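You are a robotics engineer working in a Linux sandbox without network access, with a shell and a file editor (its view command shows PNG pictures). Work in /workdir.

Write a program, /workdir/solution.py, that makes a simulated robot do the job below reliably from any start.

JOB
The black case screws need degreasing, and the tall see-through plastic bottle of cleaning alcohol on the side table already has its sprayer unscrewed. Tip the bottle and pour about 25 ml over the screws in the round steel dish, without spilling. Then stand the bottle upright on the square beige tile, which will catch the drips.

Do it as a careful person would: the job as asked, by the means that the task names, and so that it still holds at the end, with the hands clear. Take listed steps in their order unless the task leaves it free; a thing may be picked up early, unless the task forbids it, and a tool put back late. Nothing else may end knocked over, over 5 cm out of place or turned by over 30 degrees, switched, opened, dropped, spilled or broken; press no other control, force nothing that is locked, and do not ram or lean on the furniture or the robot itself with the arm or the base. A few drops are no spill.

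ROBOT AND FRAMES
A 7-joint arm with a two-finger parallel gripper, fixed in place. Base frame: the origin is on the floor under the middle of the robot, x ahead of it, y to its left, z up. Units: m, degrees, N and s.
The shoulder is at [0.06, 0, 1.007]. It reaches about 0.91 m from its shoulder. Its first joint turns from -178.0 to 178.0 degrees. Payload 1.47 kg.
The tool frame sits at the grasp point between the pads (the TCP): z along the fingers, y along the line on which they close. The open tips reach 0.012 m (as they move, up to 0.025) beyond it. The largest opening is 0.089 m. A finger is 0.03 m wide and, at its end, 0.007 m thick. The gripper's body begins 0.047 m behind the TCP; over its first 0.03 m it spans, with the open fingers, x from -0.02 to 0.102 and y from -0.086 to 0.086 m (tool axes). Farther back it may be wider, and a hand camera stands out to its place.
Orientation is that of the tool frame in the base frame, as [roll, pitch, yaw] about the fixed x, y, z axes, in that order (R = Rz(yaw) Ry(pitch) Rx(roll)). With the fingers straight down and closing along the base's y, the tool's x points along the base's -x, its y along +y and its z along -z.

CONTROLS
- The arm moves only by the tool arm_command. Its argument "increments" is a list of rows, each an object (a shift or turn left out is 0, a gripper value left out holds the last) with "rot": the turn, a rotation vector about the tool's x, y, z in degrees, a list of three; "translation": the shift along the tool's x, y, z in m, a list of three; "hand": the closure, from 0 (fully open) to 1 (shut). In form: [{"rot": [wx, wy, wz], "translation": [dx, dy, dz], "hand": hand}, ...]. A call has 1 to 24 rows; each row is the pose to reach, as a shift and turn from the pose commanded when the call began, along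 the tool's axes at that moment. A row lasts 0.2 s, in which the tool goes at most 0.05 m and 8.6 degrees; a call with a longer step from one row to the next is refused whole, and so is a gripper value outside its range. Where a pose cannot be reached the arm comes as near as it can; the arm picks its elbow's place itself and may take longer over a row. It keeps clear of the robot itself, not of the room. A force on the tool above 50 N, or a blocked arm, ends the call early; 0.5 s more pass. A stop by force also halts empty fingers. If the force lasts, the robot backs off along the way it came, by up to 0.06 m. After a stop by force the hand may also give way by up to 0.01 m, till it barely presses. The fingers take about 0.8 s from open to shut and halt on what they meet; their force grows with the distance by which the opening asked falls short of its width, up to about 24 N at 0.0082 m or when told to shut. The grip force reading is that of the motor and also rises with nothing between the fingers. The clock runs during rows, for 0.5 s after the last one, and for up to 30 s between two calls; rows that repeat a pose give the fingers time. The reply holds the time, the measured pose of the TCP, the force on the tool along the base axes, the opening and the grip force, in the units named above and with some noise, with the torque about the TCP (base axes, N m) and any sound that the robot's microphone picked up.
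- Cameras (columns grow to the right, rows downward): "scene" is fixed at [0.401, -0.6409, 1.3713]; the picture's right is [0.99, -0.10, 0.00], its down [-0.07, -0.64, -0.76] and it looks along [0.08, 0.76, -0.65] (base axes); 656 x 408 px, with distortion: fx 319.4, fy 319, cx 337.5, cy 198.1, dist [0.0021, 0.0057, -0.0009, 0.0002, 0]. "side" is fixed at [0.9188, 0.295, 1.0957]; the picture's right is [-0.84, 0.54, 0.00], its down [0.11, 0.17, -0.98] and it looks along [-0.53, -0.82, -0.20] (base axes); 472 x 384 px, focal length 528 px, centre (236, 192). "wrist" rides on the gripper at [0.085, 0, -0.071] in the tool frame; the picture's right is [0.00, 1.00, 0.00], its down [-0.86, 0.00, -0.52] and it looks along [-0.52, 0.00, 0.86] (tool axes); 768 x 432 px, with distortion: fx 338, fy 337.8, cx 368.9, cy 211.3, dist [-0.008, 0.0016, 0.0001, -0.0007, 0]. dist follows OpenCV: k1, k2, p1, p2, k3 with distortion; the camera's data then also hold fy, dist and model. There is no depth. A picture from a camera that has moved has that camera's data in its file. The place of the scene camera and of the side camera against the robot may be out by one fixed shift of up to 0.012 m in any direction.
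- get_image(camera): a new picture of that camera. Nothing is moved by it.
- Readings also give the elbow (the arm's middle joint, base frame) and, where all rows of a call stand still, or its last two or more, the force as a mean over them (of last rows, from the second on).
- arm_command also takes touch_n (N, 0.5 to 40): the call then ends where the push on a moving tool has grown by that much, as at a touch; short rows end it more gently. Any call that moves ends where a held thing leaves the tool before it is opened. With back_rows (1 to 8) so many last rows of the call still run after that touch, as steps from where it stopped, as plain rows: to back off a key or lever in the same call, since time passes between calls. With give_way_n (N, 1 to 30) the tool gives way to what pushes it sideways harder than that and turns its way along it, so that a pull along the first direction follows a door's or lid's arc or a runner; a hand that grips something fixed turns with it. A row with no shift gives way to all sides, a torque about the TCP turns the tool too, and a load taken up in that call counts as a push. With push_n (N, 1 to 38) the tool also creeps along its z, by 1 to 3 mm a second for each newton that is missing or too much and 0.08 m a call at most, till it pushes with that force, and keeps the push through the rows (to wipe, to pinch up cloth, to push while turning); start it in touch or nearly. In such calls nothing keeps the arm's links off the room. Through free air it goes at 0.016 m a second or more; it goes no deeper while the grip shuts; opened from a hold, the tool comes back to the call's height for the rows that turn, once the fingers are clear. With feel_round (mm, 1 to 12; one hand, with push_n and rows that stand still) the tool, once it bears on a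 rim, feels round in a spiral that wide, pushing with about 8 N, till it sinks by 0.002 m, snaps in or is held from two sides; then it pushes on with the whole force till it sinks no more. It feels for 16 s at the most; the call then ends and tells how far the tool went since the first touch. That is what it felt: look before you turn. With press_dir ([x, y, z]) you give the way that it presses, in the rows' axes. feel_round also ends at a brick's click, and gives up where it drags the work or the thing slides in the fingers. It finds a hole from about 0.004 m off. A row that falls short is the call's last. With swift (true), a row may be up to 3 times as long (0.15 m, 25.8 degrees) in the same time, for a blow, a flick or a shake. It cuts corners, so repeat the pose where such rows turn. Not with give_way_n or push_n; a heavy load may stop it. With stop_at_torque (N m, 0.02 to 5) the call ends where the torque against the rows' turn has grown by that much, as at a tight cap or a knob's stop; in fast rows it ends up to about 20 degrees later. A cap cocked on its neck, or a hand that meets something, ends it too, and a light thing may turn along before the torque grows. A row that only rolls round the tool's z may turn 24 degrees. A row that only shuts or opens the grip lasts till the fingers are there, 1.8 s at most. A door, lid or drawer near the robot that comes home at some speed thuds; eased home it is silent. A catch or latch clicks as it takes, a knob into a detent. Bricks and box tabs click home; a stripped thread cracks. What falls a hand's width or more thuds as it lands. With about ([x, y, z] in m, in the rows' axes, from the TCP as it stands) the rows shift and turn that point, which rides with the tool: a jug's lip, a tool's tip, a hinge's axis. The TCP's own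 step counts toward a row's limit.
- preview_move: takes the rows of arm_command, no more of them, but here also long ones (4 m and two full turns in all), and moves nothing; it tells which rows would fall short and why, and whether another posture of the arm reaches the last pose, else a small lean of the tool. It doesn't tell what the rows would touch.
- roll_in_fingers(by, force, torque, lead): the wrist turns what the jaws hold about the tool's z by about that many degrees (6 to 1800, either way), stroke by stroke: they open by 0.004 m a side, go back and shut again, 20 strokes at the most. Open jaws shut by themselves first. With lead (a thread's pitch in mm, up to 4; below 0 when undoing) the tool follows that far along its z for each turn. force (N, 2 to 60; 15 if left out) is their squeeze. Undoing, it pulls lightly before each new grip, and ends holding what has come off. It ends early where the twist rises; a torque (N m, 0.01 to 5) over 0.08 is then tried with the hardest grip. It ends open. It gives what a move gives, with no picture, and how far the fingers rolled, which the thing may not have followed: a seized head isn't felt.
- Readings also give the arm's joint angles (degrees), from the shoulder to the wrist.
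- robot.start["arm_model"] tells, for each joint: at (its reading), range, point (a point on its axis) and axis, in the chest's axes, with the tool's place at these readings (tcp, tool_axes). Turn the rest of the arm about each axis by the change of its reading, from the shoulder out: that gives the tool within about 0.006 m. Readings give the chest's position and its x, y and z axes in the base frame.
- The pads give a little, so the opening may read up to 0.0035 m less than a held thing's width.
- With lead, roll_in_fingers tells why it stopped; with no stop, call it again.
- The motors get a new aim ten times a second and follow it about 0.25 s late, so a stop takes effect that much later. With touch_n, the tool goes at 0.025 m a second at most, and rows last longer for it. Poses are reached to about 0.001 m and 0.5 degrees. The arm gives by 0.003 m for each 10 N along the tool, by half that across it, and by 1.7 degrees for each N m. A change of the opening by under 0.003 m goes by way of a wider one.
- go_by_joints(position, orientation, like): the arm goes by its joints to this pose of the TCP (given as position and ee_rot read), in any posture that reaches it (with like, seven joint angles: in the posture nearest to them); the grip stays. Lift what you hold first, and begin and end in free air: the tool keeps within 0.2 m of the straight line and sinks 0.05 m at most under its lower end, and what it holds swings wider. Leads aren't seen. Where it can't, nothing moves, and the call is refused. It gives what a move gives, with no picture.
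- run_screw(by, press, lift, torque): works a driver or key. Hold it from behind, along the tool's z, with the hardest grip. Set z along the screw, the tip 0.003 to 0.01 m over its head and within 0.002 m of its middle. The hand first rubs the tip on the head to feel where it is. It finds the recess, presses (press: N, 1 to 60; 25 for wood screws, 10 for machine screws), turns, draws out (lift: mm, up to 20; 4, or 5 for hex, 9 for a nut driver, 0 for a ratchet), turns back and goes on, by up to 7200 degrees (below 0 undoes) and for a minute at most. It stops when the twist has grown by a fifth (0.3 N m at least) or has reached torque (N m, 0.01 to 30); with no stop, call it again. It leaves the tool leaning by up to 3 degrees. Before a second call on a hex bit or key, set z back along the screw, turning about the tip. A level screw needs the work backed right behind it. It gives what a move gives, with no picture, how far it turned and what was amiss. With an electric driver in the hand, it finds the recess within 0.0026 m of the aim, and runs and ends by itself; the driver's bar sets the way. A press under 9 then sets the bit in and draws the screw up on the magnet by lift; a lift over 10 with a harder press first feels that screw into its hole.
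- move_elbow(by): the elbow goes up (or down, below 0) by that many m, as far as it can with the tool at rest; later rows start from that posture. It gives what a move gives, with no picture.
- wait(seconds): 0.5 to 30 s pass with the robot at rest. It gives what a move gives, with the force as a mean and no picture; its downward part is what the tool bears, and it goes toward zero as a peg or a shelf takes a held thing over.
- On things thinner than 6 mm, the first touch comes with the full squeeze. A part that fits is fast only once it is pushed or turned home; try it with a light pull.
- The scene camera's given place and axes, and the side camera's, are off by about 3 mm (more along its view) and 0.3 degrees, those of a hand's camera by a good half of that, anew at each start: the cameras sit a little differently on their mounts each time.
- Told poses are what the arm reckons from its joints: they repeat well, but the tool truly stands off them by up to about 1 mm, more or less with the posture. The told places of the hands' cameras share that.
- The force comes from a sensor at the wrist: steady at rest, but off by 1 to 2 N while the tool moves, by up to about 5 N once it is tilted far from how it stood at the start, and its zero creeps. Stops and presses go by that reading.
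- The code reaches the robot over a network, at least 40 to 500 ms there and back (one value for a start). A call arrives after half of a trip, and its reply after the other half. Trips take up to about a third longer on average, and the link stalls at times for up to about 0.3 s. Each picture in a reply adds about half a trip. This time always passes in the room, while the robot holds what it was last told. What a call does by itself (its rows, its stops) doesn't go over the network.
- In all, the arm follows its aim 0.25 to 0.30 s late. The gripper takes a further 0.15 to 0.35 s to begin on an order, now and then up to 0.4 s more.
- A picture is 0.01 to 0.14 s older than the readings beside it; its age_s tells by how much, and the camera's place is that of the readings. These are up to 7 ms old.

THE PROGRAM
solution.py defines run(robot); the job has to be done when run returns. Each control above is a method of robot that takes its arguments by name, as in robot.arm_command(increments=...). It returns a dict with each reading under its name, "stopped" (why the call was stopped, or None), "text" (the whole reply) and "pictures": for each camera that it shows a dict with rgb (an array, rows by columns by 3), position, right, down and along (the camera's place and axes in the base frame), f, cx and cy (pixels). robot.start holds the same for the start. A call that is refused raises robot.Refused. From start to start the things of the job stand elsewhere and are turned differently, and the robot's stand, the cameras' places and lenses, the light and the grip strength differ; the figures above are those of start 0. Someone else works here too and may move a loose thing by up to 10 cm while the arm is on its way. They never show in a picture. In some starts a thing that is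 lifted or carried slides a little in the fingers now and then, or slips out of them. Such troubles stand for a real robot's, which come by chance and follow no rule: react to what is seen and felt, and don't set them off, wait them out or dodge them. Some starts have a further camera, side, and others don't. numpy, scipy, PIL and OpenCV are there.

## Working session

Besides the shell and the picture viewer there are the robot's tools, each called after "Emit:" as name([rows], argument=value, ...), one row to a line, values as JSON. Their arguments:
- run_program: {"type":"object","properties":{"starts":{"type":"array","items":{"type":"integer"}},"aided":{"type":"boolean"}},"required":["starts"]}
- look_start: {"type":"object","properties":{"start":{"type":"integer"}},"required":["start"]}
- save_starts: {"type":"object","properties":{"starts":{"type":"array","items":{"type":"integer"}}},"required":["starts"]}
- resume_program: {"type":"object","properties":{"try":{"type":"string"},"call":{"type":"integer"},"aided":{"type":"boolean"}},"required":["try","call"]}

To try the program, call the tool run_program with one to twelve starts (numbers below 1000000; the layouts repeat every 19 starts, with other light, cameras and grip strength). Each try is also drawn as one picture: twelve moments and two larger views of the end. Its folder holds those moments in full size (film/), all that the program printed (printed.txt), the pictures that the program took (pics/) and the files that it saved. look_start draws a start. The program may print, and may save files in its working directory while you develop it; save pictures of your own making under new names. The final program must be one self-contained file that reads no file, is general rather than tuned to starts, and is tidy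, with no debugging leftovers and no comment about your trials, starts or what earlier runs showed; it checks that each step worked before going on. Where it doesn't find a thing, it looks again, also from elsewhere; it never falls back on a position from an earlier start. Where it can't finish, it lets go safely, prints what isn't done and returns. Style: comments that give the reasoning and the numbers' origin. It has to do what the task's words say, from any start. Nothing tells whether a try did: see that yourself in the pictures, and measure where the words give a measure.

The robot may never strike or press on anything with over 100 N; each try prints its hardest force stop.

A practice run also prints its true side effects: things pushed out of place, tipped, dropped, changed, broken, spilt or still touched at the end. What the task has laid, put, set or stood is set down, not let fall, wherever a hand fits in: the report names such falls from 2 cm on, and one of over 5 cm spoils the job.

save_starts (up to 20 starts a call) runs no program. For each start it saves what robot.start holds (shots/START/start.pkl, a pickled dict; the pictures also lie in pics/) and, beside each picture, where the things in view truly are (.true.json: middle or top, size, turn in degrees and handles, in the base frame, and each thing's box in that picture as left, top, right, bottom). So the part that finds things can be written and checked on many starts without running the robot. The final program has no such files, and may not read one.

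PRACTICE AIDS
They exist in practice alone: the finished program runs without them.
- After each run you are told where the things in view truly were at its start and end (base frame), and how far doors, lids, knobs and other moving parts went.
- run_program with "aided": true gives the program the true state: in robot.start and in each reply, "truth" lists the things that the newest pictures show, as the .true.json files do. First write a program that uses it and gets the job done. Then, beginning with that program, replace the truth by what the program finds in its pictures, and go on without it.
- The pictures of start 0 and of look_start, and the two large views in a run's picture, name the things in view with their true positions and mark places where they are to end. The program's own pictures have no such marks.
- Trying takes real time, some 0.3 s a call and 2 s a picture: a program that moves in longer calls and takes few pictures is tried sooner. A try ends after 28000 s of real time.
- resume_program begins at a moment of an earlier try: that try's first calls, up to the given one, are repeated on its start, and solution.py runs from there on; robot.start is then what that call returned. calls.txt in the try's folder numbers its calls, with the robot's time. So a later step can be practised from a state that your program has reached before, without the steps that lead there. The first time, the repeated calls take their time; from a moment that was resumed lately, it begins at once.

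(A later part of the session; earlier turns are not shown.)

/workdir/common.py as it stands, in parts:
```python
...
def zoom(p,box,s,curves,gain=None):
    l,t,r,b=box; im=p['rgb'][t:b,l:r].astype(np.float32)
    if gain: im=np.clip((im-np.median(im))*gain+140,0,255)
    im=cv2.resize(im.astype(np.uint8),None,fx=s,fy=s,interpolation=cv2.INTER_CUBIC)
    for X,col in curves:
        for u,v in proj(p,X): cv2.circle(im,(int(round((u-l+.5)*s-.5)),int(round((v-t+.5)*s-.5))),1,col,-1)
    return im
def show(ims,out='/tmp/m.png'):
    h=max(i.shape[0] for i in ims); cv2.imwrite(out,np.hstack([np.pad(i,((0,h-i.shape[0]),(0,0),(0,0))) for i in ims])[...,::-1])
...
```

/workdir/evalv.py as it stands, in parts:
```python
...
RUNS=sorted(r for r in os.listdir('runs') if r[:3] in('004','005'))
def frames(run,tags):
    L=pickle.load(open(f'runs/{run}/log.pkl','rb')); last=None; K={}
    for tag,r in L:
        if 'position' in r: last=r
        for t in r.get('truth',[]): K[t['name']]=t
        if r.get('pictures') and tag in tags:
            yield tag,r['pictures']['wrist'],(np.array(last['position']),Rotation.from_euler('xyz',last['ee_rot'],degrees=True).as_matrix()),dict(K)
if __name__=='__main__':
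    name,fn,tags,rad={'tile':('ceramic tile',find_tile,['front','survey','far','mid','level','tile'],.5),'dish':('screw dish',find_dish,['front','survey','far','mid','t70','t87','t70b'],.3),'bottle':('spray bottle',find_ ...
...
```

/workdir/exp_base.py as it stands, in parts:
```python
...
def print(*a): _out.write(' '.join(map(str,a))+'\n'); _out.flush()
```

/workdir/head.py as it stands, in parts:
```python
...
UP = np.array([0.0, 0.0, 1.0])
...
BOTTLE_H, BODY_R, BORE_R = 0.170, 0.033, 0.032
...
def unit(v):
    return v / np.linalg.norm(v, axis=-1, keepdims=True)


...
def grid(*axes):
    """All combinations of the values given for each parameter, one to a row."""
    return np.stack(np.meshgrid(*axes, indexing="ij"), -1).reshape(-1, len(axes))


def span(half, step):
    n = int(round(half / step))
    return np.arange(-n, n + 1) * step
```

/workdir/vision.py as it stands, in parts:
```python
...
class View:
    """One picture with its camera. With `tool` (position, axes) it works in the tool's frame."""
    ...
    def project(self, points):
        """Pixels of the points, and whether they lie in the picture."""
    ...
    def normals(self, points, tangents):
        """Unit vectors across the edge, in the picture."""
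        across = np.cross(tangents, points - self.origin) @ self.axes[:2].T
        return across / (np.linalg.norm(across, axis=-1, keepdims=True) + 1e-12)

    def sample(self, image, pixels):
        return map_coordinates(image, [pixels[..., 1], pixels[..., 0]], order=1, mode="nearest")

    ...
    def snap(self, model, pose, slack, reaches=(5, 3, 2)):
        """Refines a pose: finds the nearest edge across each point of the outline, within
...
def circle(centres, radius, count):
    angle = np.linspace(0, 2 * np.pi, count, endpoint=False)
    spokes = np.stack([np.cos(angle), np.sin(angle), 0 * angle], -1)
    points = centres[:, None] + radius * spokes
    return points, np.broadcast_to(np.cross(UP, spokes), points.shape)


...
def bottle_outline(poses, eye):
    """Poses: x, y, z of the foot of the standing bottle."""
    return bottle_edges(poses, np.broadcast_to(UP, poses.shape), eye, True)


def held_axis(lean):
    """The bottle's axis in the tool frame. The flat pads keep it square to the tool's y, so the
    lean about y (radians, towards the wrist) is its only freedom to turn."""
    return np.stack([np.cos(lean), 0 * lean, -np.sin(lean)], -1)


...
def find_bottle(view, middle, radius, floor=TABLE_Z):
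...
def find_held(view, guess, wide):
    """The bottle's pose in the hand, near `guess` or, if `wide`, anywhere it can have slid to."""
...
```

View /tmp/m.png

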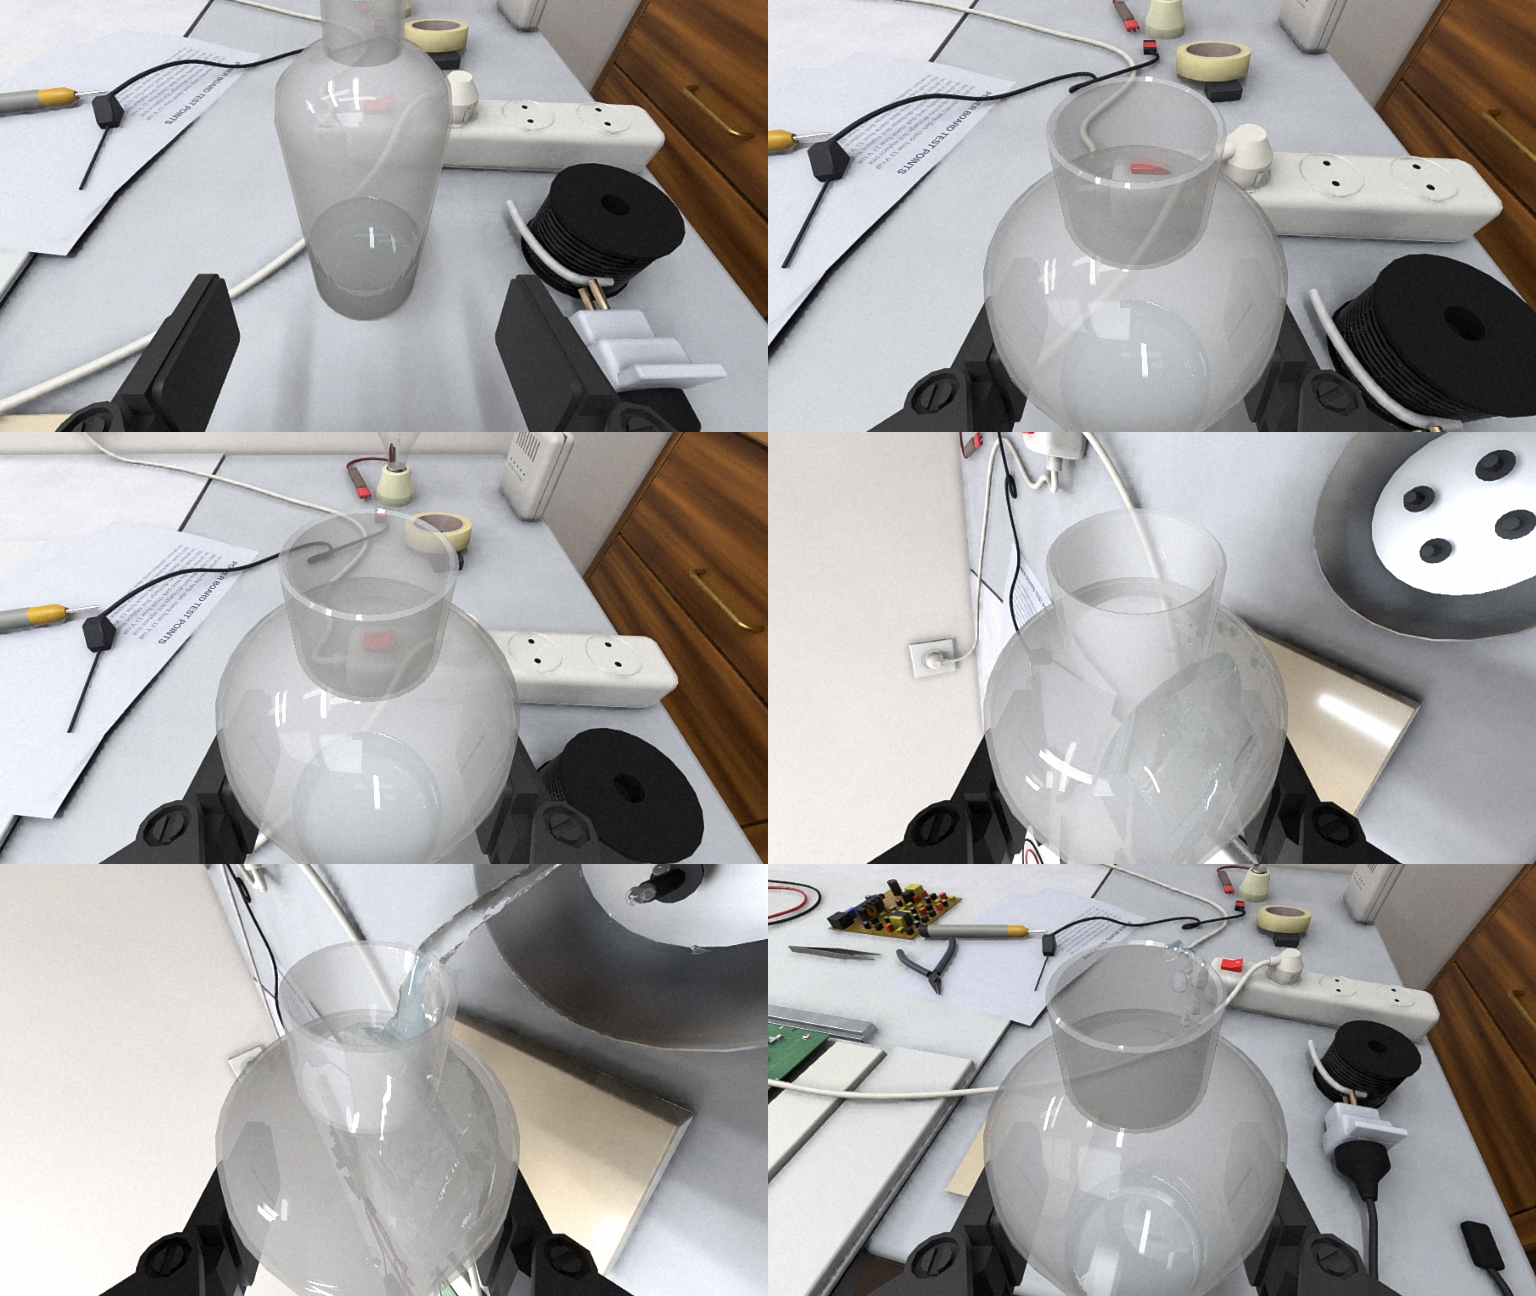

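```bash
cd /workdir && cat > t_held.py <<'EOF'
from evalv import *
def nominal(pitch=20,above=0.075,ahead=0.003):
    lean=np.radians(pitch); ax=held_axis(np.array(lean)); fw=np.cross(ax,[0,1,0])
    return np.r_[above*ax+ahead*fw,lean]
print(nominal()*1000)
for run in RUNS:
    g=nominal(); out=[]; prev=None
    for tag,p,tool,K in frames(run,['gripped','level','t70','t87','t70b','tile','above']):
        v=View(p,tool); t0=time.time()
        pose,s=find_held(v,g,False); w=''
        if s<0.5: pose,s=find_held(v,nominal()+[0,g[1],0,0],True); w='W'
        c=tool[1].T@(np.array(K['spray bottle']['centre'])-tool[0])
        ax=held_axis(pose[3]); e=(pose[:3]-0.085*ax-c)*1000
        tilt=np.degrees(np.arccos((tool[1]@ax)[2]))
        out.append(f"{tag[:4]}{w} {s:.2f} l{np.degrees(pose[3]):.1f} e{np.linalg.norm(e):.0f} dt{tilt-K['spray bottle']['tilt']:.0f}")
        if s>.4: g=pose
    print(run,' | '.join(out))
EOF
time python3 t_held.py
```

```text
[ 71.5   0.  -22.8 349.1]
004_start10 grip 0.63 l19.9 e2 dt0 | leve 0.63 l20.1 e1 dt0 | t70W 0.52 l30.5 e1 dt1 | t87 0.53 l29.7 e2 dt1 | t70b 0.58 l31.9 e2 dt0 | leve 0.62 l32.7 e2 dt0 | leve 0.61 l32.7 e2 dt0 | t70 0.63 l32.7 e2 dt1 | t87W 0.53 l27.8 e2 dt3 | t70b 0.57 l31.5 e1 dt0 | leve 0.63 l32.8 e3 dt1 | tile 0.61 l31.9 e2 dt1 | abovW 0.72 l19.1 e2 dt0
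004_start4 grip 0.69 l19.5 e5 dt0 | leve 0.70 l19.5 e5 dt0 | t70 0.50 l19.7 e5 dt0 | t87 0.59 l21.2 e5 dt0 | t70b 0.60 l21.3 e5 dt0 | leve 0.77 l22.5 e4 dt-0 | leve 0.76 l22.5 e4 dt-0 | t70 0.61 l22.4 e5 dt-0 | t87W 0.59 l25.1 e4 dt0 | t70b 0.54 l25.1 e7 dt1 | leve 0.66 l27.4 e5 dt0 | tile 0.73 l27.0 e5 dt0 | abov 0.67 l26.9 e5 dt0
004_start7 grip 0.70 l20.1 e3 dt0 | leve 0.68 l20.2 e3 dt0 | t70W 0.47 l20.1 e4 dt-0 | t87W 0.47 l20.0 e3 dt-0 | t70bW 0.46 l20.9 e3 dt-0 | leve 0.67 l20.2 e3 dt0 | leve 0.67 l20.2 e3 dt0 | t70W 0.42 l21.6 e3 dt-1 | t87W 0.49 l20.2 e3 dt0 | t70bW 0.39 l20.1 e3 dt-0 | leve 0.69 l20.1 e4 dt0 | tile 0.66 l20.1 e3 dt0 | abov 0.67 l20.0 e3 dt0
005_start1 grip 0.60 l20.0 e4 dt0 | leveW 0.68 l20.0 e5 dt0 | t70W 0.25 l46.1 e87 dt-38
005_start11 grip 0.64 l20.1 e1 dt0 | leve 0.60 l19.9 e1 dt0 | t70W 0.38 l18.8 e2 dt0 | t87W 0.43 l20.3 e1 dt0 | t70bW 0.42 l20.4 e1 dt-0 | leve 0.64 l20.5 e1 dt-0 | leve 0.62 l20.5 e1 dt-0 | t70W 0.44 l20.4 e1 dt0 | t87W 0.41 l20.4 e1 dt-0 | t70bW 0.42 l20.5 e1 dt-0 | leve 0.67 l20.4 e1 dt0 | tile 0.71 l21.7 e1 dt-0 | abov 0.76 l21.9 e1 dt-0
005_start12 grip 0.66 l20.1 e3 dt0 | leve 0.64 l20.2 e3 dt0 | t70W 0.53 l20.0 e3 dt-0 | t87 0.55 l20.0 e2 dt-0 | t70bW 0.45 l21.6 e1 dt-1 | leve 0.65 l20.2 e2 dt0 | leve 0.64 l20.2 e2 dt0 | t70 0.54 l20.1 e3 dt-0 | t87 0.59 l19.9 e3 dt0 | t70b 0.52 l20.1 e2 dt0 | leve 0.62 l20.1 e3 dt0 | tile 0.63 l20.0 e3 dt0 | abov 0.64 l20.1 e2 dt0
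005_start13 grip 0.65 l19.5 e1 dt1 | leve 0.64 l19.5 e1 dt1 | t70W 0.45 l19.4 e0 dt0 | t87W 0.49 l19.6 e1 dt0 | t70bW 0.43 l19.5 e1 dt0 | leve 0.62 l20.0 e1 dt0 | leve 0.62 l19.9 e2 dt0 | t70W 0.42 l20.0 e1 dt-0 | t87W 0.47 l20.0 e0 dt-0 | t70bW 0.45 l20.0 e1 dt-0 | leve 0.59 l20.1 e1 dt0 | tile 0.60 l20.0 e1 dt0 | abov 0.72 l21.7 e1 dt-0
005_start2 grip 0.67 l19.8 e3 dt0 | leve 0.67 l19.9 e3 dt0 | t70W 0.49 l19.6 e4 dt0 | t87W 0.48 l19.6 e4 dt1 | t70b 0.51 l19.7 e3 dt0 | leve 0.73 l20.3 e4 dt-1 | leve 0.72 l20.3 e4 dt-1 | t70W 0.49 l20.1 e4 dt0 | t87W 0.50 l21.8 e4 dt-1 | t70bW 0.52 l20.1 e4 dt-0 | leve 0.69 l20.4 e3 dt-1 | tile 0.60 l20.3 e4 dt-1 | abov 0.73 l20.3 e3 dt-1
005_start3 grip 0.66 l19.6 e4 dt0 | leve 0.61 l19.6 e4 dt0 | t70W 0.24 l19.6 e6 dt-0 | t87W 0.24 l19.0 e8 dt0 | t70bW 0.31 l20.7 e2 dt-0 | leve 0.65 l19.5 e4 dt1 | leve 0.63 l19.5 e4 dt1 | t70W 0.31 l19.8 e2 dt-0 | t87W 0.25 l20.3 e3 dt-0 | t70bW 0.34 l19.9 e3 dt-0 | leve 0.62 l19.7 e3 dt1 | tile 0.60 l19.5 e4 dt1 | abov 0.62 l19.6 e4 dt1
005_start5 grip 0.61 l20.0 e2 dt0 | leve 0.58 l20.0 e1 dt0 | t70W 0.38 l18.6 e3 dt1 | t87 0.53 l19.7 e3 dt-0 | t70b 0.51 l19.9 e2 dt0 | leve 0.62 l20.0 e1 dt0 | leve 0.64 l20.0 e1 dt0 | t70W 0.44 l20.4 e2 dt1 | t87 0.54 l20.2 e3 dt1 | t70bW 0.44 l25.1 e3 dt0 | leveW 0.52 l31.1 e1 dt0 | tile 0.59 l31.4 e1 dt0 | abov 0.63 l31.2 e1 dt-0
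005_start6 grip 0.63 l19.8 e4 dt0 | leveW 0.68 l19.8 e5 dt0 | t70W 0.33 l39.3 e7 dt8 | t87W 0.39 l40.8 e14 dt12 | t70bW 0.36 l31.2 e16 dt13 | leveW 0.41 l30.1 e5 dt1 | leve 0.53 l30.0 e8 dt1 | t70W 0.35 l44.5 e15 dt8 | t87W 0.31 l32.2 e40 dt17 | t70bW 0.38 l49.1 e10 dt5 | leveW 0.60 l19.9 e2 dt-0 | tile 0.65 l19.9 e5 dt0 | abovW 0.27 l40.7 e42 dt5
005_start8 grip 0.68 l19.9 e2 dt0 | leve 0.63 l20.5 e1 dt1 | t70W 0.49 l19.7 e3 dt0 | t87 0.53 l19.7 e2 dt0 | t70b 0.51 l19.7 e3 dt0 | leve 0.61 l19.6 e2 dt0 | leve 0.62 l19.6 e2 dt0 | t70W 0.36 l20.0 e2 dt-0 | t87W 0.46 l19.9 e2 dt0 | t70bW 0.47 l19.6 e2 dt0 | leve 0.63 l19.5 e2 dt1 | tile 0.64 l19.7 e2 dt0 | abov 0.65 l19.6 e2 dt1
005_start9 grip 0.67 l20.1 e2 dt0 | leve 0.64 l20.1 e2 dt0 | t70W 0.52 l26.1 e3 dt-0 | t87 0.59 l26.1 e2 dt0 | t70bW 0.49 l26.7 e2 dt-0 | leve 0.69 l26.9 e2 dt-0 | leve 0.68 l26.9 e2 dt-0 | t70W 0.64 l30.5 e2 dt-0 | t87 0.57 l28.8 e3 dt1 | t70b 0.56 l28.7 e3 dt1 | leve 0.67 l30.5 e2 dt1 | tile 0.65 l30.5 e2 dt1 | abov 0.65 l27.5 e2 dt1
real	1m35.447s
user	1m33.611s
sys	0m1.928s
```

```bash
cd /workdir && cat > t_m2.py <<'EOF'
from evalv import *
rows=[]
for run in sys.argv[1:]:
    ims=[]
    for tag,p,tool,K in frames(run,['level']):
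        im=p['rgb'][250:432,260:490].astype(np.float32)
        im=np.clip((im-np.median(im,axis=(0,1)))*5+128,0,255).astype(np.uint8)
        ims.append(cv2.resize(im,None,fx=2,fy=2,interpolation=cv2.INTER_CUBIC))
    rows.append(np.hstack([ims[0],ims[2],ims[3]]))
cv2.imwrite('/tmp/m.png',np.vstack(rows)[...,::-1])
EOF
python3 t_m2.py 005_start3 005_start13 004_start7
```

```text
(no output)
```

View /tmp/m.png

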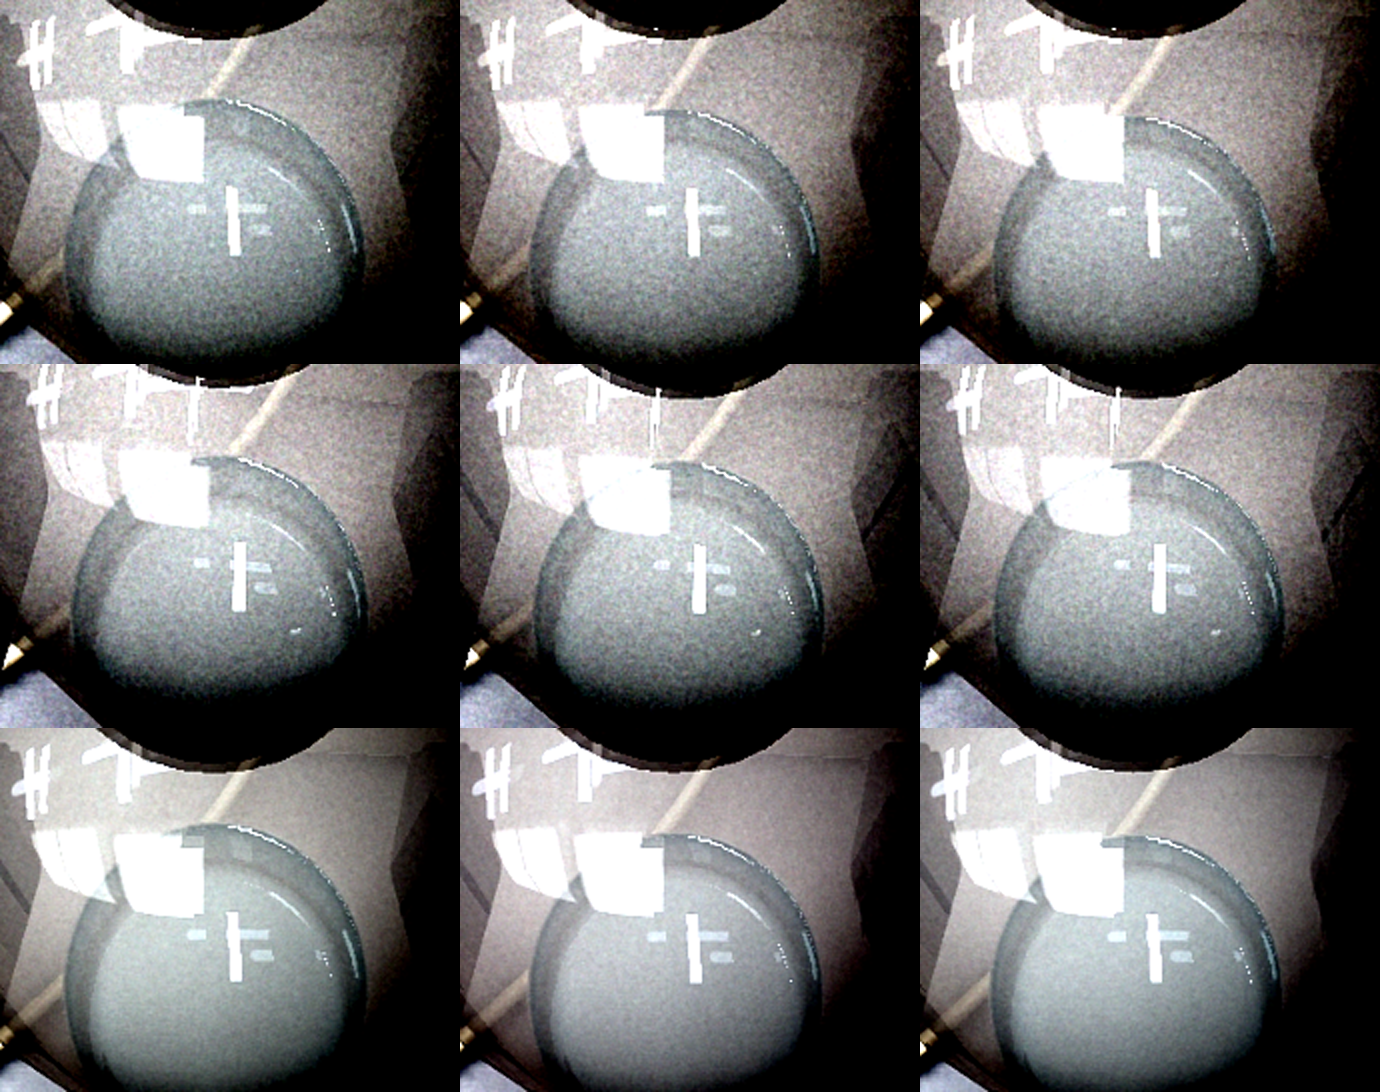

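```bash
cd /workdir && cat > t_lev.py <<'EOF'
from evalv import *
from scipy.optimize import minimize
def nominal(pitch=20,above=0.075,ahead=0.003):
    lean=np.radians(pitch); ax=held_axis(np.array(lean)); fw=np.cross(ax,[0,1,0])
    return np.r_[above*ax+ahead*fw,lean]
ML=np.pi*BORE_R**2*1e6
def rim_contrast(view,img,centres,arc=None):
    pts,tan=circle(centres,BORE_R,120)
    pix,seen=view.project(pts); mid=view.project(centres)[0][:,None]
    n=view.normals(pts,tan); n=n*np.sign(((pix-mid)*n).sum(-1,keepdims=True))
    seen=view.project(pts)[1]&(pix[...,1]<view.size[1]-6)
    d=view.sample(img,pix+1.2*n)-view.sample(img,pix-1.2*n)
    return (np.tanh(d/0.03)*seen).sum(-1)/np.maximum(seen.sum(-1),30)
def level_fit(view,foot,axis,wr=1.0,free=True):
    L=cv2.GaussianBlur(view.log,(0,0),1.0)
    img=L[...,0]*(1+wr)-wr*(L[...,1]+L[...,2])/2
    g=grid(span(.003,.001),span(.002,.001),np.arange(.02,.06,.001))
    cen=lambda g: foot+g[:,2:]*axis+np.c_[g[:,:2],0*g[:,0]]
    s=rim_contrast(view,img,cen(g)); x=g[s.argmax()]
    r=minimize(lambda x:-rim_contrast(view,img,cen(x[None]/1000))[0],x*1000,method='Nelder-Mead',options=dict(xatol=.01,fatol=1e-5,initial_simplex=x*1000+np.vstack([np.zeros(3),np.eye(3)*.5])))
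    return r.x,-r.fun
if __name__=='__main__':
  np.set_printoptions(precision=2)
  for run in RUNS:
    if run in('005_start1','005_start6'): continue
    g=nominal(); out=[]
    for tag,p,tool,K in frames(run,['mid','near','gripped','level','end']):
        v=View(p)
        if tag in('mid','near','end'):
            c=np.array(K['spray bottle']['centre']); foot,s=find_bottle(v,c,.015,c[2]-.085); ax=UP
        else:
            vt=View(p,tool); pose,s=find_held(vt,g,False)
            if s<0.55: pose,s=find_held(vt,nominal()+[0,g[1],0,0],True)
            g=pose; ax=tool[1]@held_axis(pose[3]); foot=tool[0]+tool[1]@pose[:3]-BOTTLE_H*ax
        x,sc=level_fit(v,foot,ax)
        out.append(f"{tag[:3]} {x[2]*ML/1000:.1f} ({x[0]:.1f},{x[1]:.1f},{sc:.2f})")
    print(run[4:],' '.join(out))
EOF
time python3 t_lev.py; grep -h "## POUR" runs/00[45]*/notes.txt runs/004*/printed.txt | head -0; for r in runs/00[45]*; do echo $r $(cat $r/notes.txt $r/printed.txt 2>/dev/null | grep -h "## POUR" | awk '{printf "%.2f %.2f %.2f | ",$3,$4,$5}'); done
```

```text
start10 mid 144.7 (-1.8,1.5,0.93) nea 141.6 (-1.0,0.5,0.89) gri 138.6 (1.0,-0.9,0.81) lev 137.3 (0.8,-0.6,0.81) lev 137.5 (-0.8,0.2,0.87) lev 137.8 (-0.8,0.2,0.88) lev 137.5 (-0.9,0.4,0.85) end 137.0 (0.1,0.3,0.96)
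start4 mid 145.9 (-0.1,2.6,0.87) nea 140.5 (0.4,0.4,0.79) gri 138.1 (1.0,-1.3,0.74) lev 137.8 (0.9,-1.1,0.78) lev 136.2 (0.2,-0.8,0.64) lev 136.0 (0.2,-0.7,0.64) lev 147.8 (1.0,-4.7,0.66) end 144.7 (-0.4,2.6,0.78)
start7 mid 147.4 (-1.8,2.0,0.79) nea 141.9 (-0.3,0.5,0.79) gri 139.3 (0.5,-0.3,0.76) lev 138.9 (0.5,-0.2,0.78) lev 119.6 (0.5,-0.3,0.77) lev 120.0 (0.5,-0.3,0.78) lev 115.7 (0.4,-0.2,0.72) end 117.4 (-1.2,0.7,0.83)
start11 mid 139.6 (-0.5,0.3,0.92) nea 137.5 (0.2,-0.0,0.85) gri 138.0 (0.7,0.2,0.77) lev 138.0 (0.9,-0.1,0.79) lev 124.0 (0.9,-0.1,0.79) lev 124.1 (0.8,0.0,0.81) lev 115.6 (1.0,-0.2,0.77) end 112.9 (0.3,0.2,0.90)
start12 mid 151.1 (-2.9,2.5,0.83) nea 141.8 (-0.6,0.5,0.78) gri 139.5 (0.8,-0.4,0.80) lev 139.3 (0.8,-0.3,0.82) lev 121.6 (0.8,-0.4,0.77) lev 121.3 (0.9,-0.5,0.78) lev 110.5 (0.9,-0.5,0.79) end 123.1 (-3.2,1.5,0.89)
start13 mid 138.2 (-0.8,0.2,0.91) nea 136.8 (0.3,0.0,0.92) gri 138.7 (0.8,-0.8,0.79) lev 137.9 (0.7,-0.6,0.81) lev 127.9 (0.9,-0.4,0.82) lev 128.3 (1.0,-0.5,0.82) lev 128.5 (0.7,-0.3,0.83) end 122.1 (0.2,-0.2,0.97)
start2 mid 153.7 (-3.0,3.5,0.83) nea 142.7 (-0.5,1.2,0.77) gri 138.4 (0.6,-0.1,0.71) lev 138.5 (0.6,-0.2,0.73) lev 122.7 (0.7,-0.2,0.70) lev 122.2 (0.7,-0.2,0.71) lev 121.2 (0.7,-0.1,0.71) end 129.8 (-2.4,1.5,0.80)
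start3 mid 144.9 (-1.5,1.8,0.79) nea 141.7 (-0.6,0.9,0.78) gri 139.3 (0.6,-0.0,0.77) lev 138.4 (0.8,-0.2,0.78) lev 118.9 (0.9,-0.4,0.80) lev 119.6 (0.8,-0.5,0.80) lev 105.1 (0.6,-0.1,0.74) end 109.8 (-1.7,1.1,0.92)
start5 mid 140.0 (-1.4,1.0,0.91) nea 140.0 (-1.0,0.3,0.89) gri 139.8 (1.0,-0.4,0.80) lev 139.1 (1.0,-0.2,0.83) lev 134.2 (0.9,-0.3,0.81) lev 134.4 (1.0,-0.4,0.81) lev 130.4 (1.3,-0.7,0.85) end 139.5 (-2.1,1.3,0.85)
start8 mid 140.0 (-0.2,0.3,0.92) nea 137.6 (0.5,0.1,0.92) gri 137.6 (1.0,0.5,0.69) lev 139.5 (-0.4,2.1,0.75) lev 128.0 (1.1,0.2,0.77) lev 127.5 (1.1,0.2,0.76) lev 116.0 (1.4,-0.1,0.80) end 112.8 (0.4,0.3,0.97)
start9 mid 149.4 (-2.3,2.0,0.92) nea 138.9 (0.3,-0.3,0.90) gri 138.6 (0.8,-0.5,0.76) lev 138.6 (0.8,-0.5,0.80) lev 140.9 (0.9,-0.9,0.84) lev 140.8 (0.9,-0.8,0.83) lev 139.2 (-0.5,0.4,0.89) end 143.8 (-1.0,0.7,0.98)
runs/004_start10 92.00 92.06 92.06 | 93.13 93.13 93.13 |
runs/004_start4 93.20 93.87 93.78 | 94.36 94.86 94.86 |
runs/004_start7 93.29 93.14 93.14 | 93.95 93.61 93.61 |
runs/005_start1
runs/005_start11 93.40 92.99 92.99 | 93.95 93.91 93.91 |
runs/005_start12 93.40 93.17 93.17 | 94.08 93.99 93.99 |
runs/005_start13 92.48 92.42 92.42 | 93.05 92.82 92.72 |
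runs/005_start2 93.03 92.97 92.97 | 93.52 93.35 93.35 |
runs/005_start3 93.48 93.31 93.31 | 94.57 94.42 94.32 |
runs/005_start5 92.28 92.03 92.03 | 92.93 92.74 92.72 |
runs/005_start6 92.22 92.14 92.17 | 92.99 93.31 93.31 |
runs/005_start8 92.31 92.32 92.32 | 93.10 93.35 93.35 |
runs/005_start9 92.41 92.31 92.31 | 92.86 92.82 92.91 |
real	0m36.250s
user	0m35.717s
sys	0m0.724s
```

```bash
cd /workdir && cat > t_lev2.py <<'EOF'
from t_lev import *
def side_level(v,c):
    foot,s=find_bottle(v,c,.015,c[2]-.085)
    foot,s=v.snap(bottle_outline,foot,np.array([.02,.02,.02]),(3,2,2,1.5))
    L=cv2.GaussianBlur(v.log,(0,0),1.0); img=L[...,0]*2-(L[...,1]+L[...,2])/2
    h=np.arange(.02,.06,.00005); sc=rim_contrast(v,img,foot+h[:,None]*UP)
    return foot,s,h[sc.argmax()],sc.max()
if __name__=='__main__':
  for run in RUNS:
    if run in('005_start1','005_start6'): continue
    out=[]
    for tag,p,tool,K in frames(run,['far','mid','near','end']):
        c=np.array(K['spray bottle']['centre']); foot,s,h,sc=side_level(View(p),c)
        out.append(f"{tag} {h*ML:.1f} (z{(foot[2]-c[2]+.085)*1000:.1f},{s:.2f},{sc:.2f})")
    print(run[4:],' '.join(out))
EOF
time python3 t_lev2.py; python3 - <<'EOF'
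import sys; sys.path.insert(0,'/workdir')
import os; os.chdir('/workdir')
from t_lev2 import *
ims=[]
for run in ['005_start13','005_start2','005_start3']:
    for tag,p,tool,K in frames(run,['end']):
        v=View(p); c=np.array(K['spray bottle']['centre']); foot,s,h,sc=side_level(v,c)
        u=int(v.project(foot)[0][0])
        ims.append(zoom(p,(u-80,30,u+80,400),3,[(bottle_outline(foot[None],v.origin)[0][0],(255,0,0)),(circle((foot+h*UP)[None],BORE_R,40)[0][0],(0,160,0))],2.5))
show(ims)
EOF
```

```text
start10 far 135.6 (z0.7,0.61,0.90) mid 136.6 (z1.9,0.66,0.92) near 136.2 (z1.5,0.59,0.84) end 137.0 (z1.7,0.73,0.96)
start4 far 133.2 (z-5.0,0.68,0.79) mid 134.1 (z-4.3,0.73,0.84) near 138.5 (z-4.4,0.72,0.77) end 130.3 (z-4.5,0.78,0.73)
start7 far 134.3 (z2.0,0.67,0.66) mid 134.8 (z2.0,0.68,0.74) near 140.4 (z2.5,0.75,0.78) end 112.0 (z2.5,0.71,0.82)
start11 far 135.9 (z0.4,0.63,0.91) mid 137.2 (z0.9,0.61,0.92) near 138.7 (z1.0,0.64,0.85) end 113.6 (z0.8,0.72,0.90)
start12 far 133.5 (z0.3,0.70,0.66) mid 134.3 (z1.2,0.73,0.72) near 137.2 (z1.2,0.75,0.76) end 102.8 (z0.6,0.75,0.83)
start13 far 134.8 (z-1.8,0.62,0.89) mid 136.2 (z-0.3,0.62,0.90) near 138.0 (z-0.0,0.59,0.92) end 123.4 (z-0.4,0.71,0.97)
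start2 far 134.0 (z0.3,0.67,0.67) mid 135.1 (z1.3,0.66,0.72) near 136.4 (z1.7,0.71,0.71) end 113.2 (z1.0,0.76,0.75)
start3 far 134.1 (z-0.2,0.67,0.62) mid 134.1 (z1.3,0.65,0.75) near 135.9 (z1.3,0.72,0.73) end 100.0 (z1.8,0.70,0.90)
start5 far 134.8 (z-0.9,0.67,0.88) mid 134.8 (z0.4,0.69,0.90) near 135.4 (z0.2,0.62,0.86) end 125.8 (z-0.2,0.73,0.82)
start8 far 137.7 (z0.0,0.59,0.90) mid 138.7 (z0.4,0.61,0.92) near 139.1 (z0.0,0.62,0.90) end 114.0 (z0.3,0.73,0.97)
start9 far 138.2 (z1.7,0.66,0.88) mid 137.7 (z1.2,0.67,0.88) near 140.7 (z1.4,0.62,0.90) end 139.0 (z1.9,0.73,0.98)
real	0m20.695s
user	0m20.401s
sys	0m0.492s
```

View /tmp/m.png

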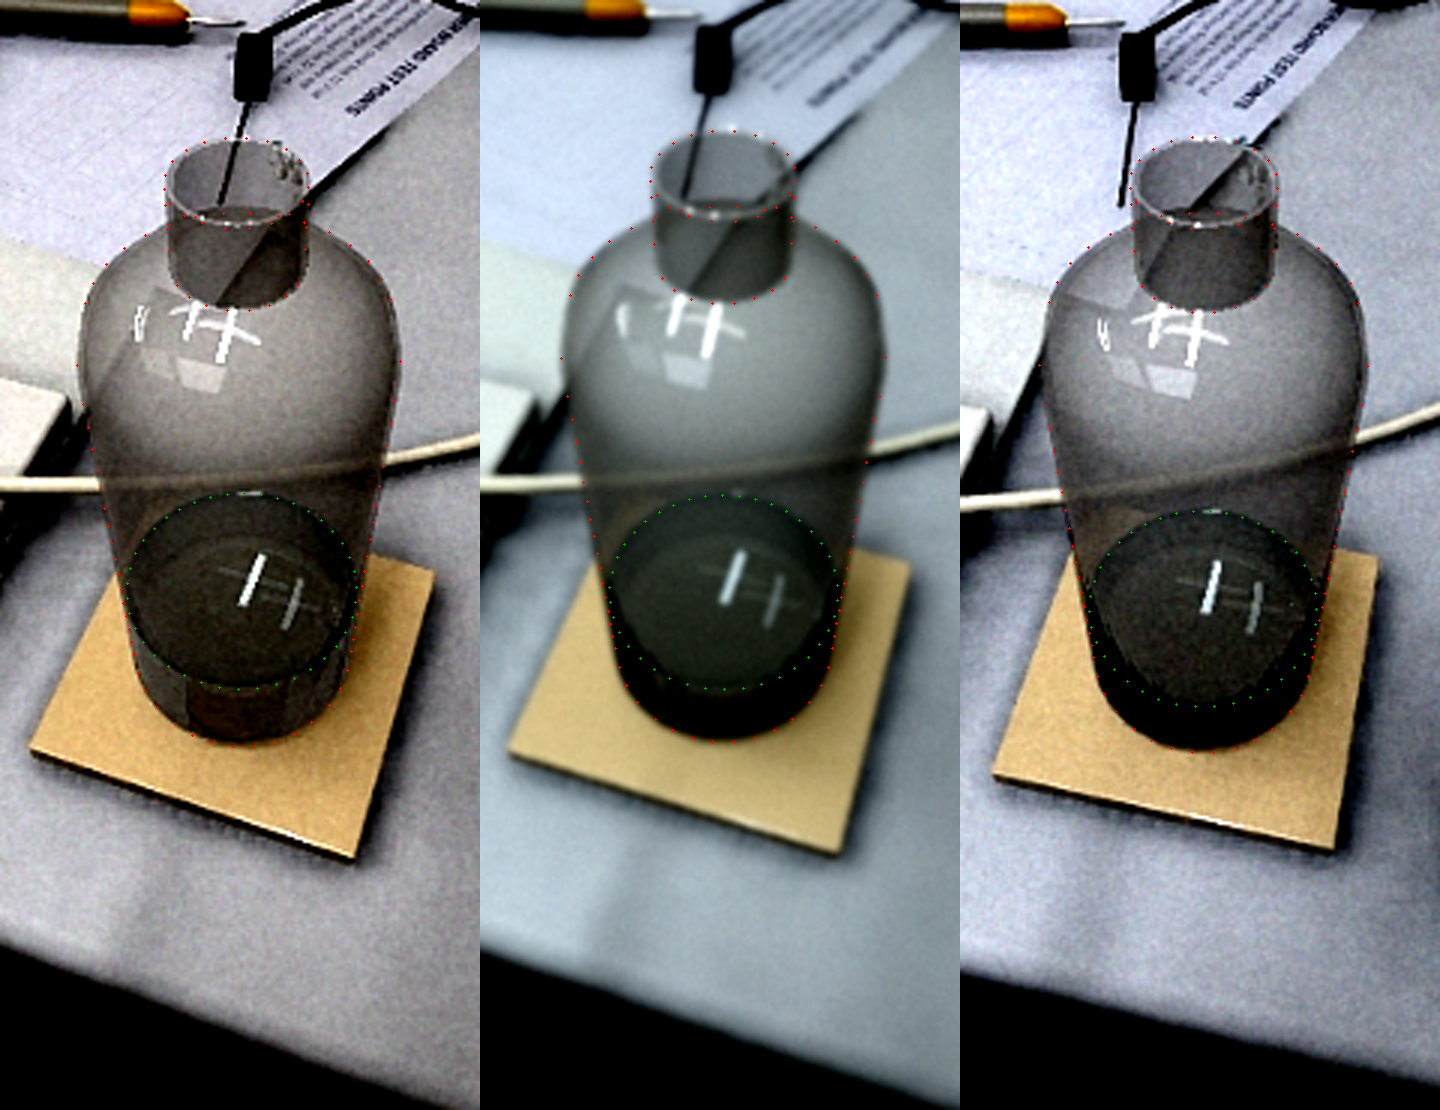

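```bash
cd /workdir && cat > t_lev3.py <<'EOF'
from t_lev import *
# cache held poses of the upright pictures
D=[]
for run in RUNS:
    if run in('005_start1','005_start6'): continue
    g=nominal(); k=0
    for tag,p,tool,K in frames(run,['level']):
        vt=View(p,tool); pose,s=find_held(vt,g,False)
        if s<0.55: pose,s=find_held(vt,nominal()+[0,g[1],0,0],True)
        g=pose; D.append((run,k,p,tool,pose)); k+=1
pickle.dump(D,open('/tmp/held.pkl','wb'))
rows=[]
for run,k,p,tool,pose in D:
    if k not in(0,3) or run not in('005_start2','005_start13','005_start3','005_start8'): continue
    v=View(p); ax=tool[1]@held_axis(pose[3]); foot=tool[0]+tool[1]@pose[:3]-BOTTLE_H*ax
    fw=unit((foot-v.origin)*[1,1,0]); rt=np.cross(fw,UP)
    a=np.radians(np.linspace(-150,150,300)); r=np.arange(.052,.02,-.0002)
    P=foot+.002*UP+r[:,None,None]*(np.cos(a)[:,None]*fw+np.sin(a)[:,None]*rt)
    pix=v.project(P)[0]; im=np.dstack([v.sample(v.log[...,c],pix) for c in range(3)])
    im=cv2.GaussianBlur(im,(0,0),2,sigmaY=.5)
    lum=im.mean(2); ch=(im[...,1]+im[...,2])/2-im[...,0]
    f=lambda x,g: np.clip((x-np.median(x,axis=0))*g+128,0,255)
    rows.append(np.hstack([f(lum,1200),f(ch,2500)]))
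im=np.hstack([np.vstack(rows[::2]),np.vstack(rows[1::2])]).astype(np.uint8)
cv2.imwrite('/tmp/m.png',cv2.resize(im,None,fx=1.2,fy=1.5))
EOF
python3 t_lev3.py
```

```text
(no output)
```

View /tmp/m.png

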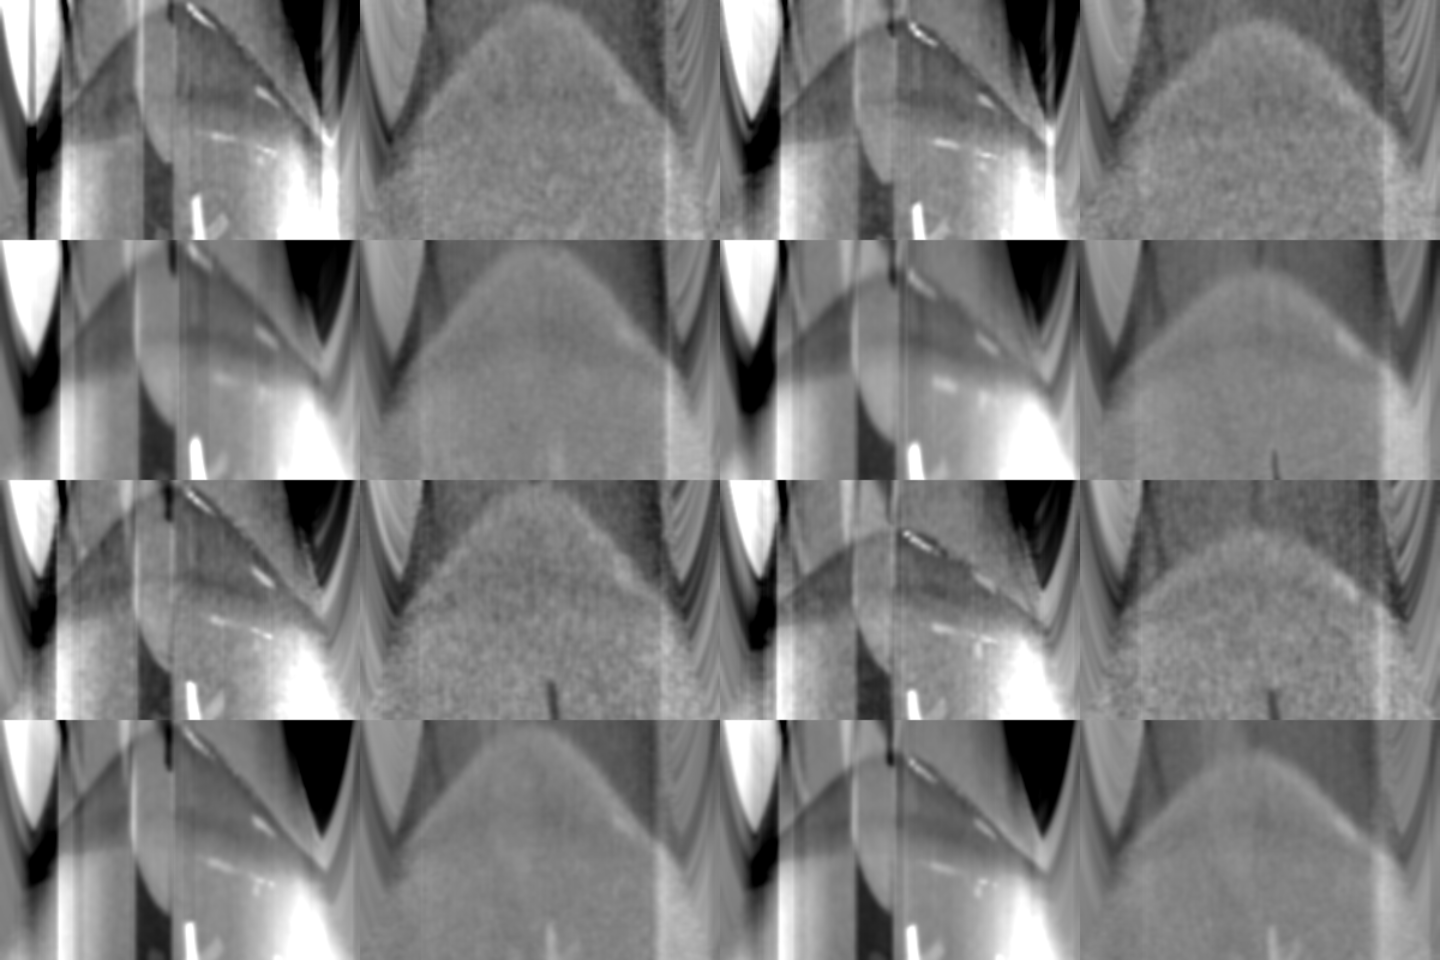

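```bash
cd /workdir && cat > t_lev4.py <<'EOF'
from t_lev import *
D=pickle.load(open('/tmp/held.pkl','rb'))
def contrast(view,img,centres,half,scale,off=1.2):
    fw=unit((centres[0]-view.origin)*[1,1,0]); a=np.radians(np.linspace(-half,half,100))[:,None]
    sp=np.cos(a)*fw+np.sin(a)*np.cross(UP,fw); pts=centres[:,None]+BORE_R*sp
    pix,seen=view.project(pts); n=unit(view.project(pts+.0005*sp)[0]-pix)
    seen=seen&(pix[...,1]<view.size[1]-5)
    d=view.sample(img,pix+off*n)-view.sample(img,pix-off*n)
    return (np.tanh(d/scale)*seen).sum(-1)/np.maximum(seen.sum(-1),30)
def image(view,wr,blur):
    L=cv2.GaussianBlur(view.log,(0,0),blur); return L[...,0]*(1+wr)-wr*(L[...,1]+L[...,2])/2
def held_level(v,foot,axis,wr,blur,scale,lat0=None,sig=.3):
    img=image(v,wr,blur)
    g=grid(span(.003,.001),span(.002,.001),np.arange(.02,.06,.001))
    cen=lambda g: foot+g[:,2:]*axis+np.c_[g[:,:2],0*g[:,0]]
    s=contrast(v,img,cen(g),120,scale); x=g[s.argmax()]*1000
    pen=lambda x: 0 if lat0 is None else 0.02*np.sum(((x[:2]-lat0)/sig)**2)
    r=minimize(lambda x:-contrast(v,img,cen(x[None]/1000),120,scale)[0]+pen(x),x,method='Nelder-Mead',options=dict(xatol=.01,fatol=1e-5,initial_simplex=x+np.vstack([np.zeros(3),np.eye(3)*.5])))
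    return r.x
S={}
for run in RUNS:
    if run in('005_start1','005_start6'): continue
    S[run]=[]
    for tag,p,tool,K in frames(run,['far','mid','end']):
        c=np.array(K['spray bottle']['centre']); v=View(p); foot,s=find_bottle(v,c,.015,c[2]-.085)
        foot,s=v.snap(bottle_outline,foot,np.array([.02,.02,.02]),(3,2,2,1.5)); S[run].append((v,foot))
for wr,blur,scale in((1,1,.06),(3,1.2,.1)):
  print(wr,blur,scale)
  for run in S:
    h=np.arange(.02,.06,.00005); sv=[h[contrast(v,image(v,wr,blur),f+h[:,None]*UP,60,scale).argmax()]*ML for v,f in S[run]]
    hv=[]; hp=[]; lat=None
    for r,k,p,tool,pose in D:
        if r!=run: continue
        ax=tool[1]@held_axis(pose[3]); foot=tool[0]+tool[1]@pose[:3]-BOTTLE_H*ax; v=View(p)
        x=held_level(v,foot,ax,wr,blur,scale); hv.append(x[2]*ML/1000)
        if lat is None: lat=x[:2]
        hp.append(held_level(v,foot,ax,wr,blur,scale,lat)[2]*ML/1000)
    print(run[4:].ljust(8),np.array(sv),'side %.1f'%(sv[1]-sv[2]),'held0 %.1f'%hv[0],hv[0]-np.array(hv[1:]),hp[0]-np.array(hp[1:]))
EOF
time python3 t_lev4.py
```

```text
1 1 0.06
start10  [138.5 138.5 137.7] side 0.8 held0 138.3 [-1.3 -1.2 -1.6] [-0.8 -1.3 -1.6]
start4   [137.2 136.6 133.7] side 2.9 held0 138.5 [ 3.2  3.6 -7.1] [  3.4   3.8 -27.5]
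start7   [138.7 137.7 113.6] side 24.1 held0 138.4 [18.6 18.5 22.8] [18.6 18.3 23.1]
start11  [136.4 138.  114.4] side 23.6 held0 138.5 [14.8 14.1 23.1] [14.2 14.1 22.1]
start12  [138.  137.2 107.9] side 29.3 held0 138.8 [17.8 17.8 28.9] [17.4 17.4 27.7]
start13  [134.6 135.9 125. ] side 10.9 held0 138.1 [10.3 10.   9.7] [10.4  9.3 10.6]
start2   [135.8 136.1 117.4] side 18.7 held0 138.7 [16.8 17.1 17.9] [16.5 16.8 17.9]
start3   [136.1 135.9 101.3] side 34.6 held0 137.4 [18.6 18.4 31.7] [18.4 18.5 33.7]
start5   [137.8 137.  128.7] side 8.4 held0 138.4 [4.8 4.  3.3] [4.7 3.7 3.2]
start8   [137.7 138.7 114.8] side 23.8 held0 137.3 [ 9.2  9.2 21.4] [ 9.6 10.  20.9]
start9   [140.1 138.2 139.6] side -1.4 held0 138.3 [-1.3 -1.7  1. ] [-3.4 -3.8  0.2]
3 1.2 0.1
start10  [139.9 139.5 139.6] side -0.2 held0 138.9 [-0.5 -0.4 -1.1] [-0.8 -1.4 -1.2]
start4   [138.3 137.5 134.5] side 3.1 held0 139.0 [ 3.4  3.7 -6.2] [  3.5   3.7 -35.3]
start7   [139.3 138.5 115.7] side 22.8 held0 138.7 [19.  18.6 23. ] [19.  18.3 23.4]
start11  [137.7 138.7 116.3] side 22.4 held0 139.1 [14.7 14.3 23. ] [14.4 14.3 22.8]
start12  [139.  138.  108.7] side 29.3 held0 139.1 [17.9 18.2 29.7] [17.8 17.8 28.2]
start13  [136.1 136.7 128. ] side 8.7 held0 138.6 [9.6 9.9 9.8] [10.   9.  10.5]
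start2   [136.4 136.7 118.5] side 18.2 held0 139.2 [16.9 17.6 18.4] [16.9 17.2 18.2]
start3   [136.6 136.7 102.8] side 33.9 held0 138.0 [19.2 18.5 31.7] [18.8 18.9 33.4]
start5   [138.3 137.8 129.6] side 8.2 held0 138.4 [4.8 3.9 4.7] [4.7 3.6 1.1]
start8   [139.  139.3 116.3] side 23.0 held0 137.8 [ 8.8  8.9 21.2] [ 9.4  9.7 21. ]
start9   [140.9 139.  140.7] side -1.8 held0 139.0 [-1.2 -1.1  1.1] [-2.6 -3.   1.6]
real	0m25.896s
user	0m25.168s
sys	0m0.588s
```

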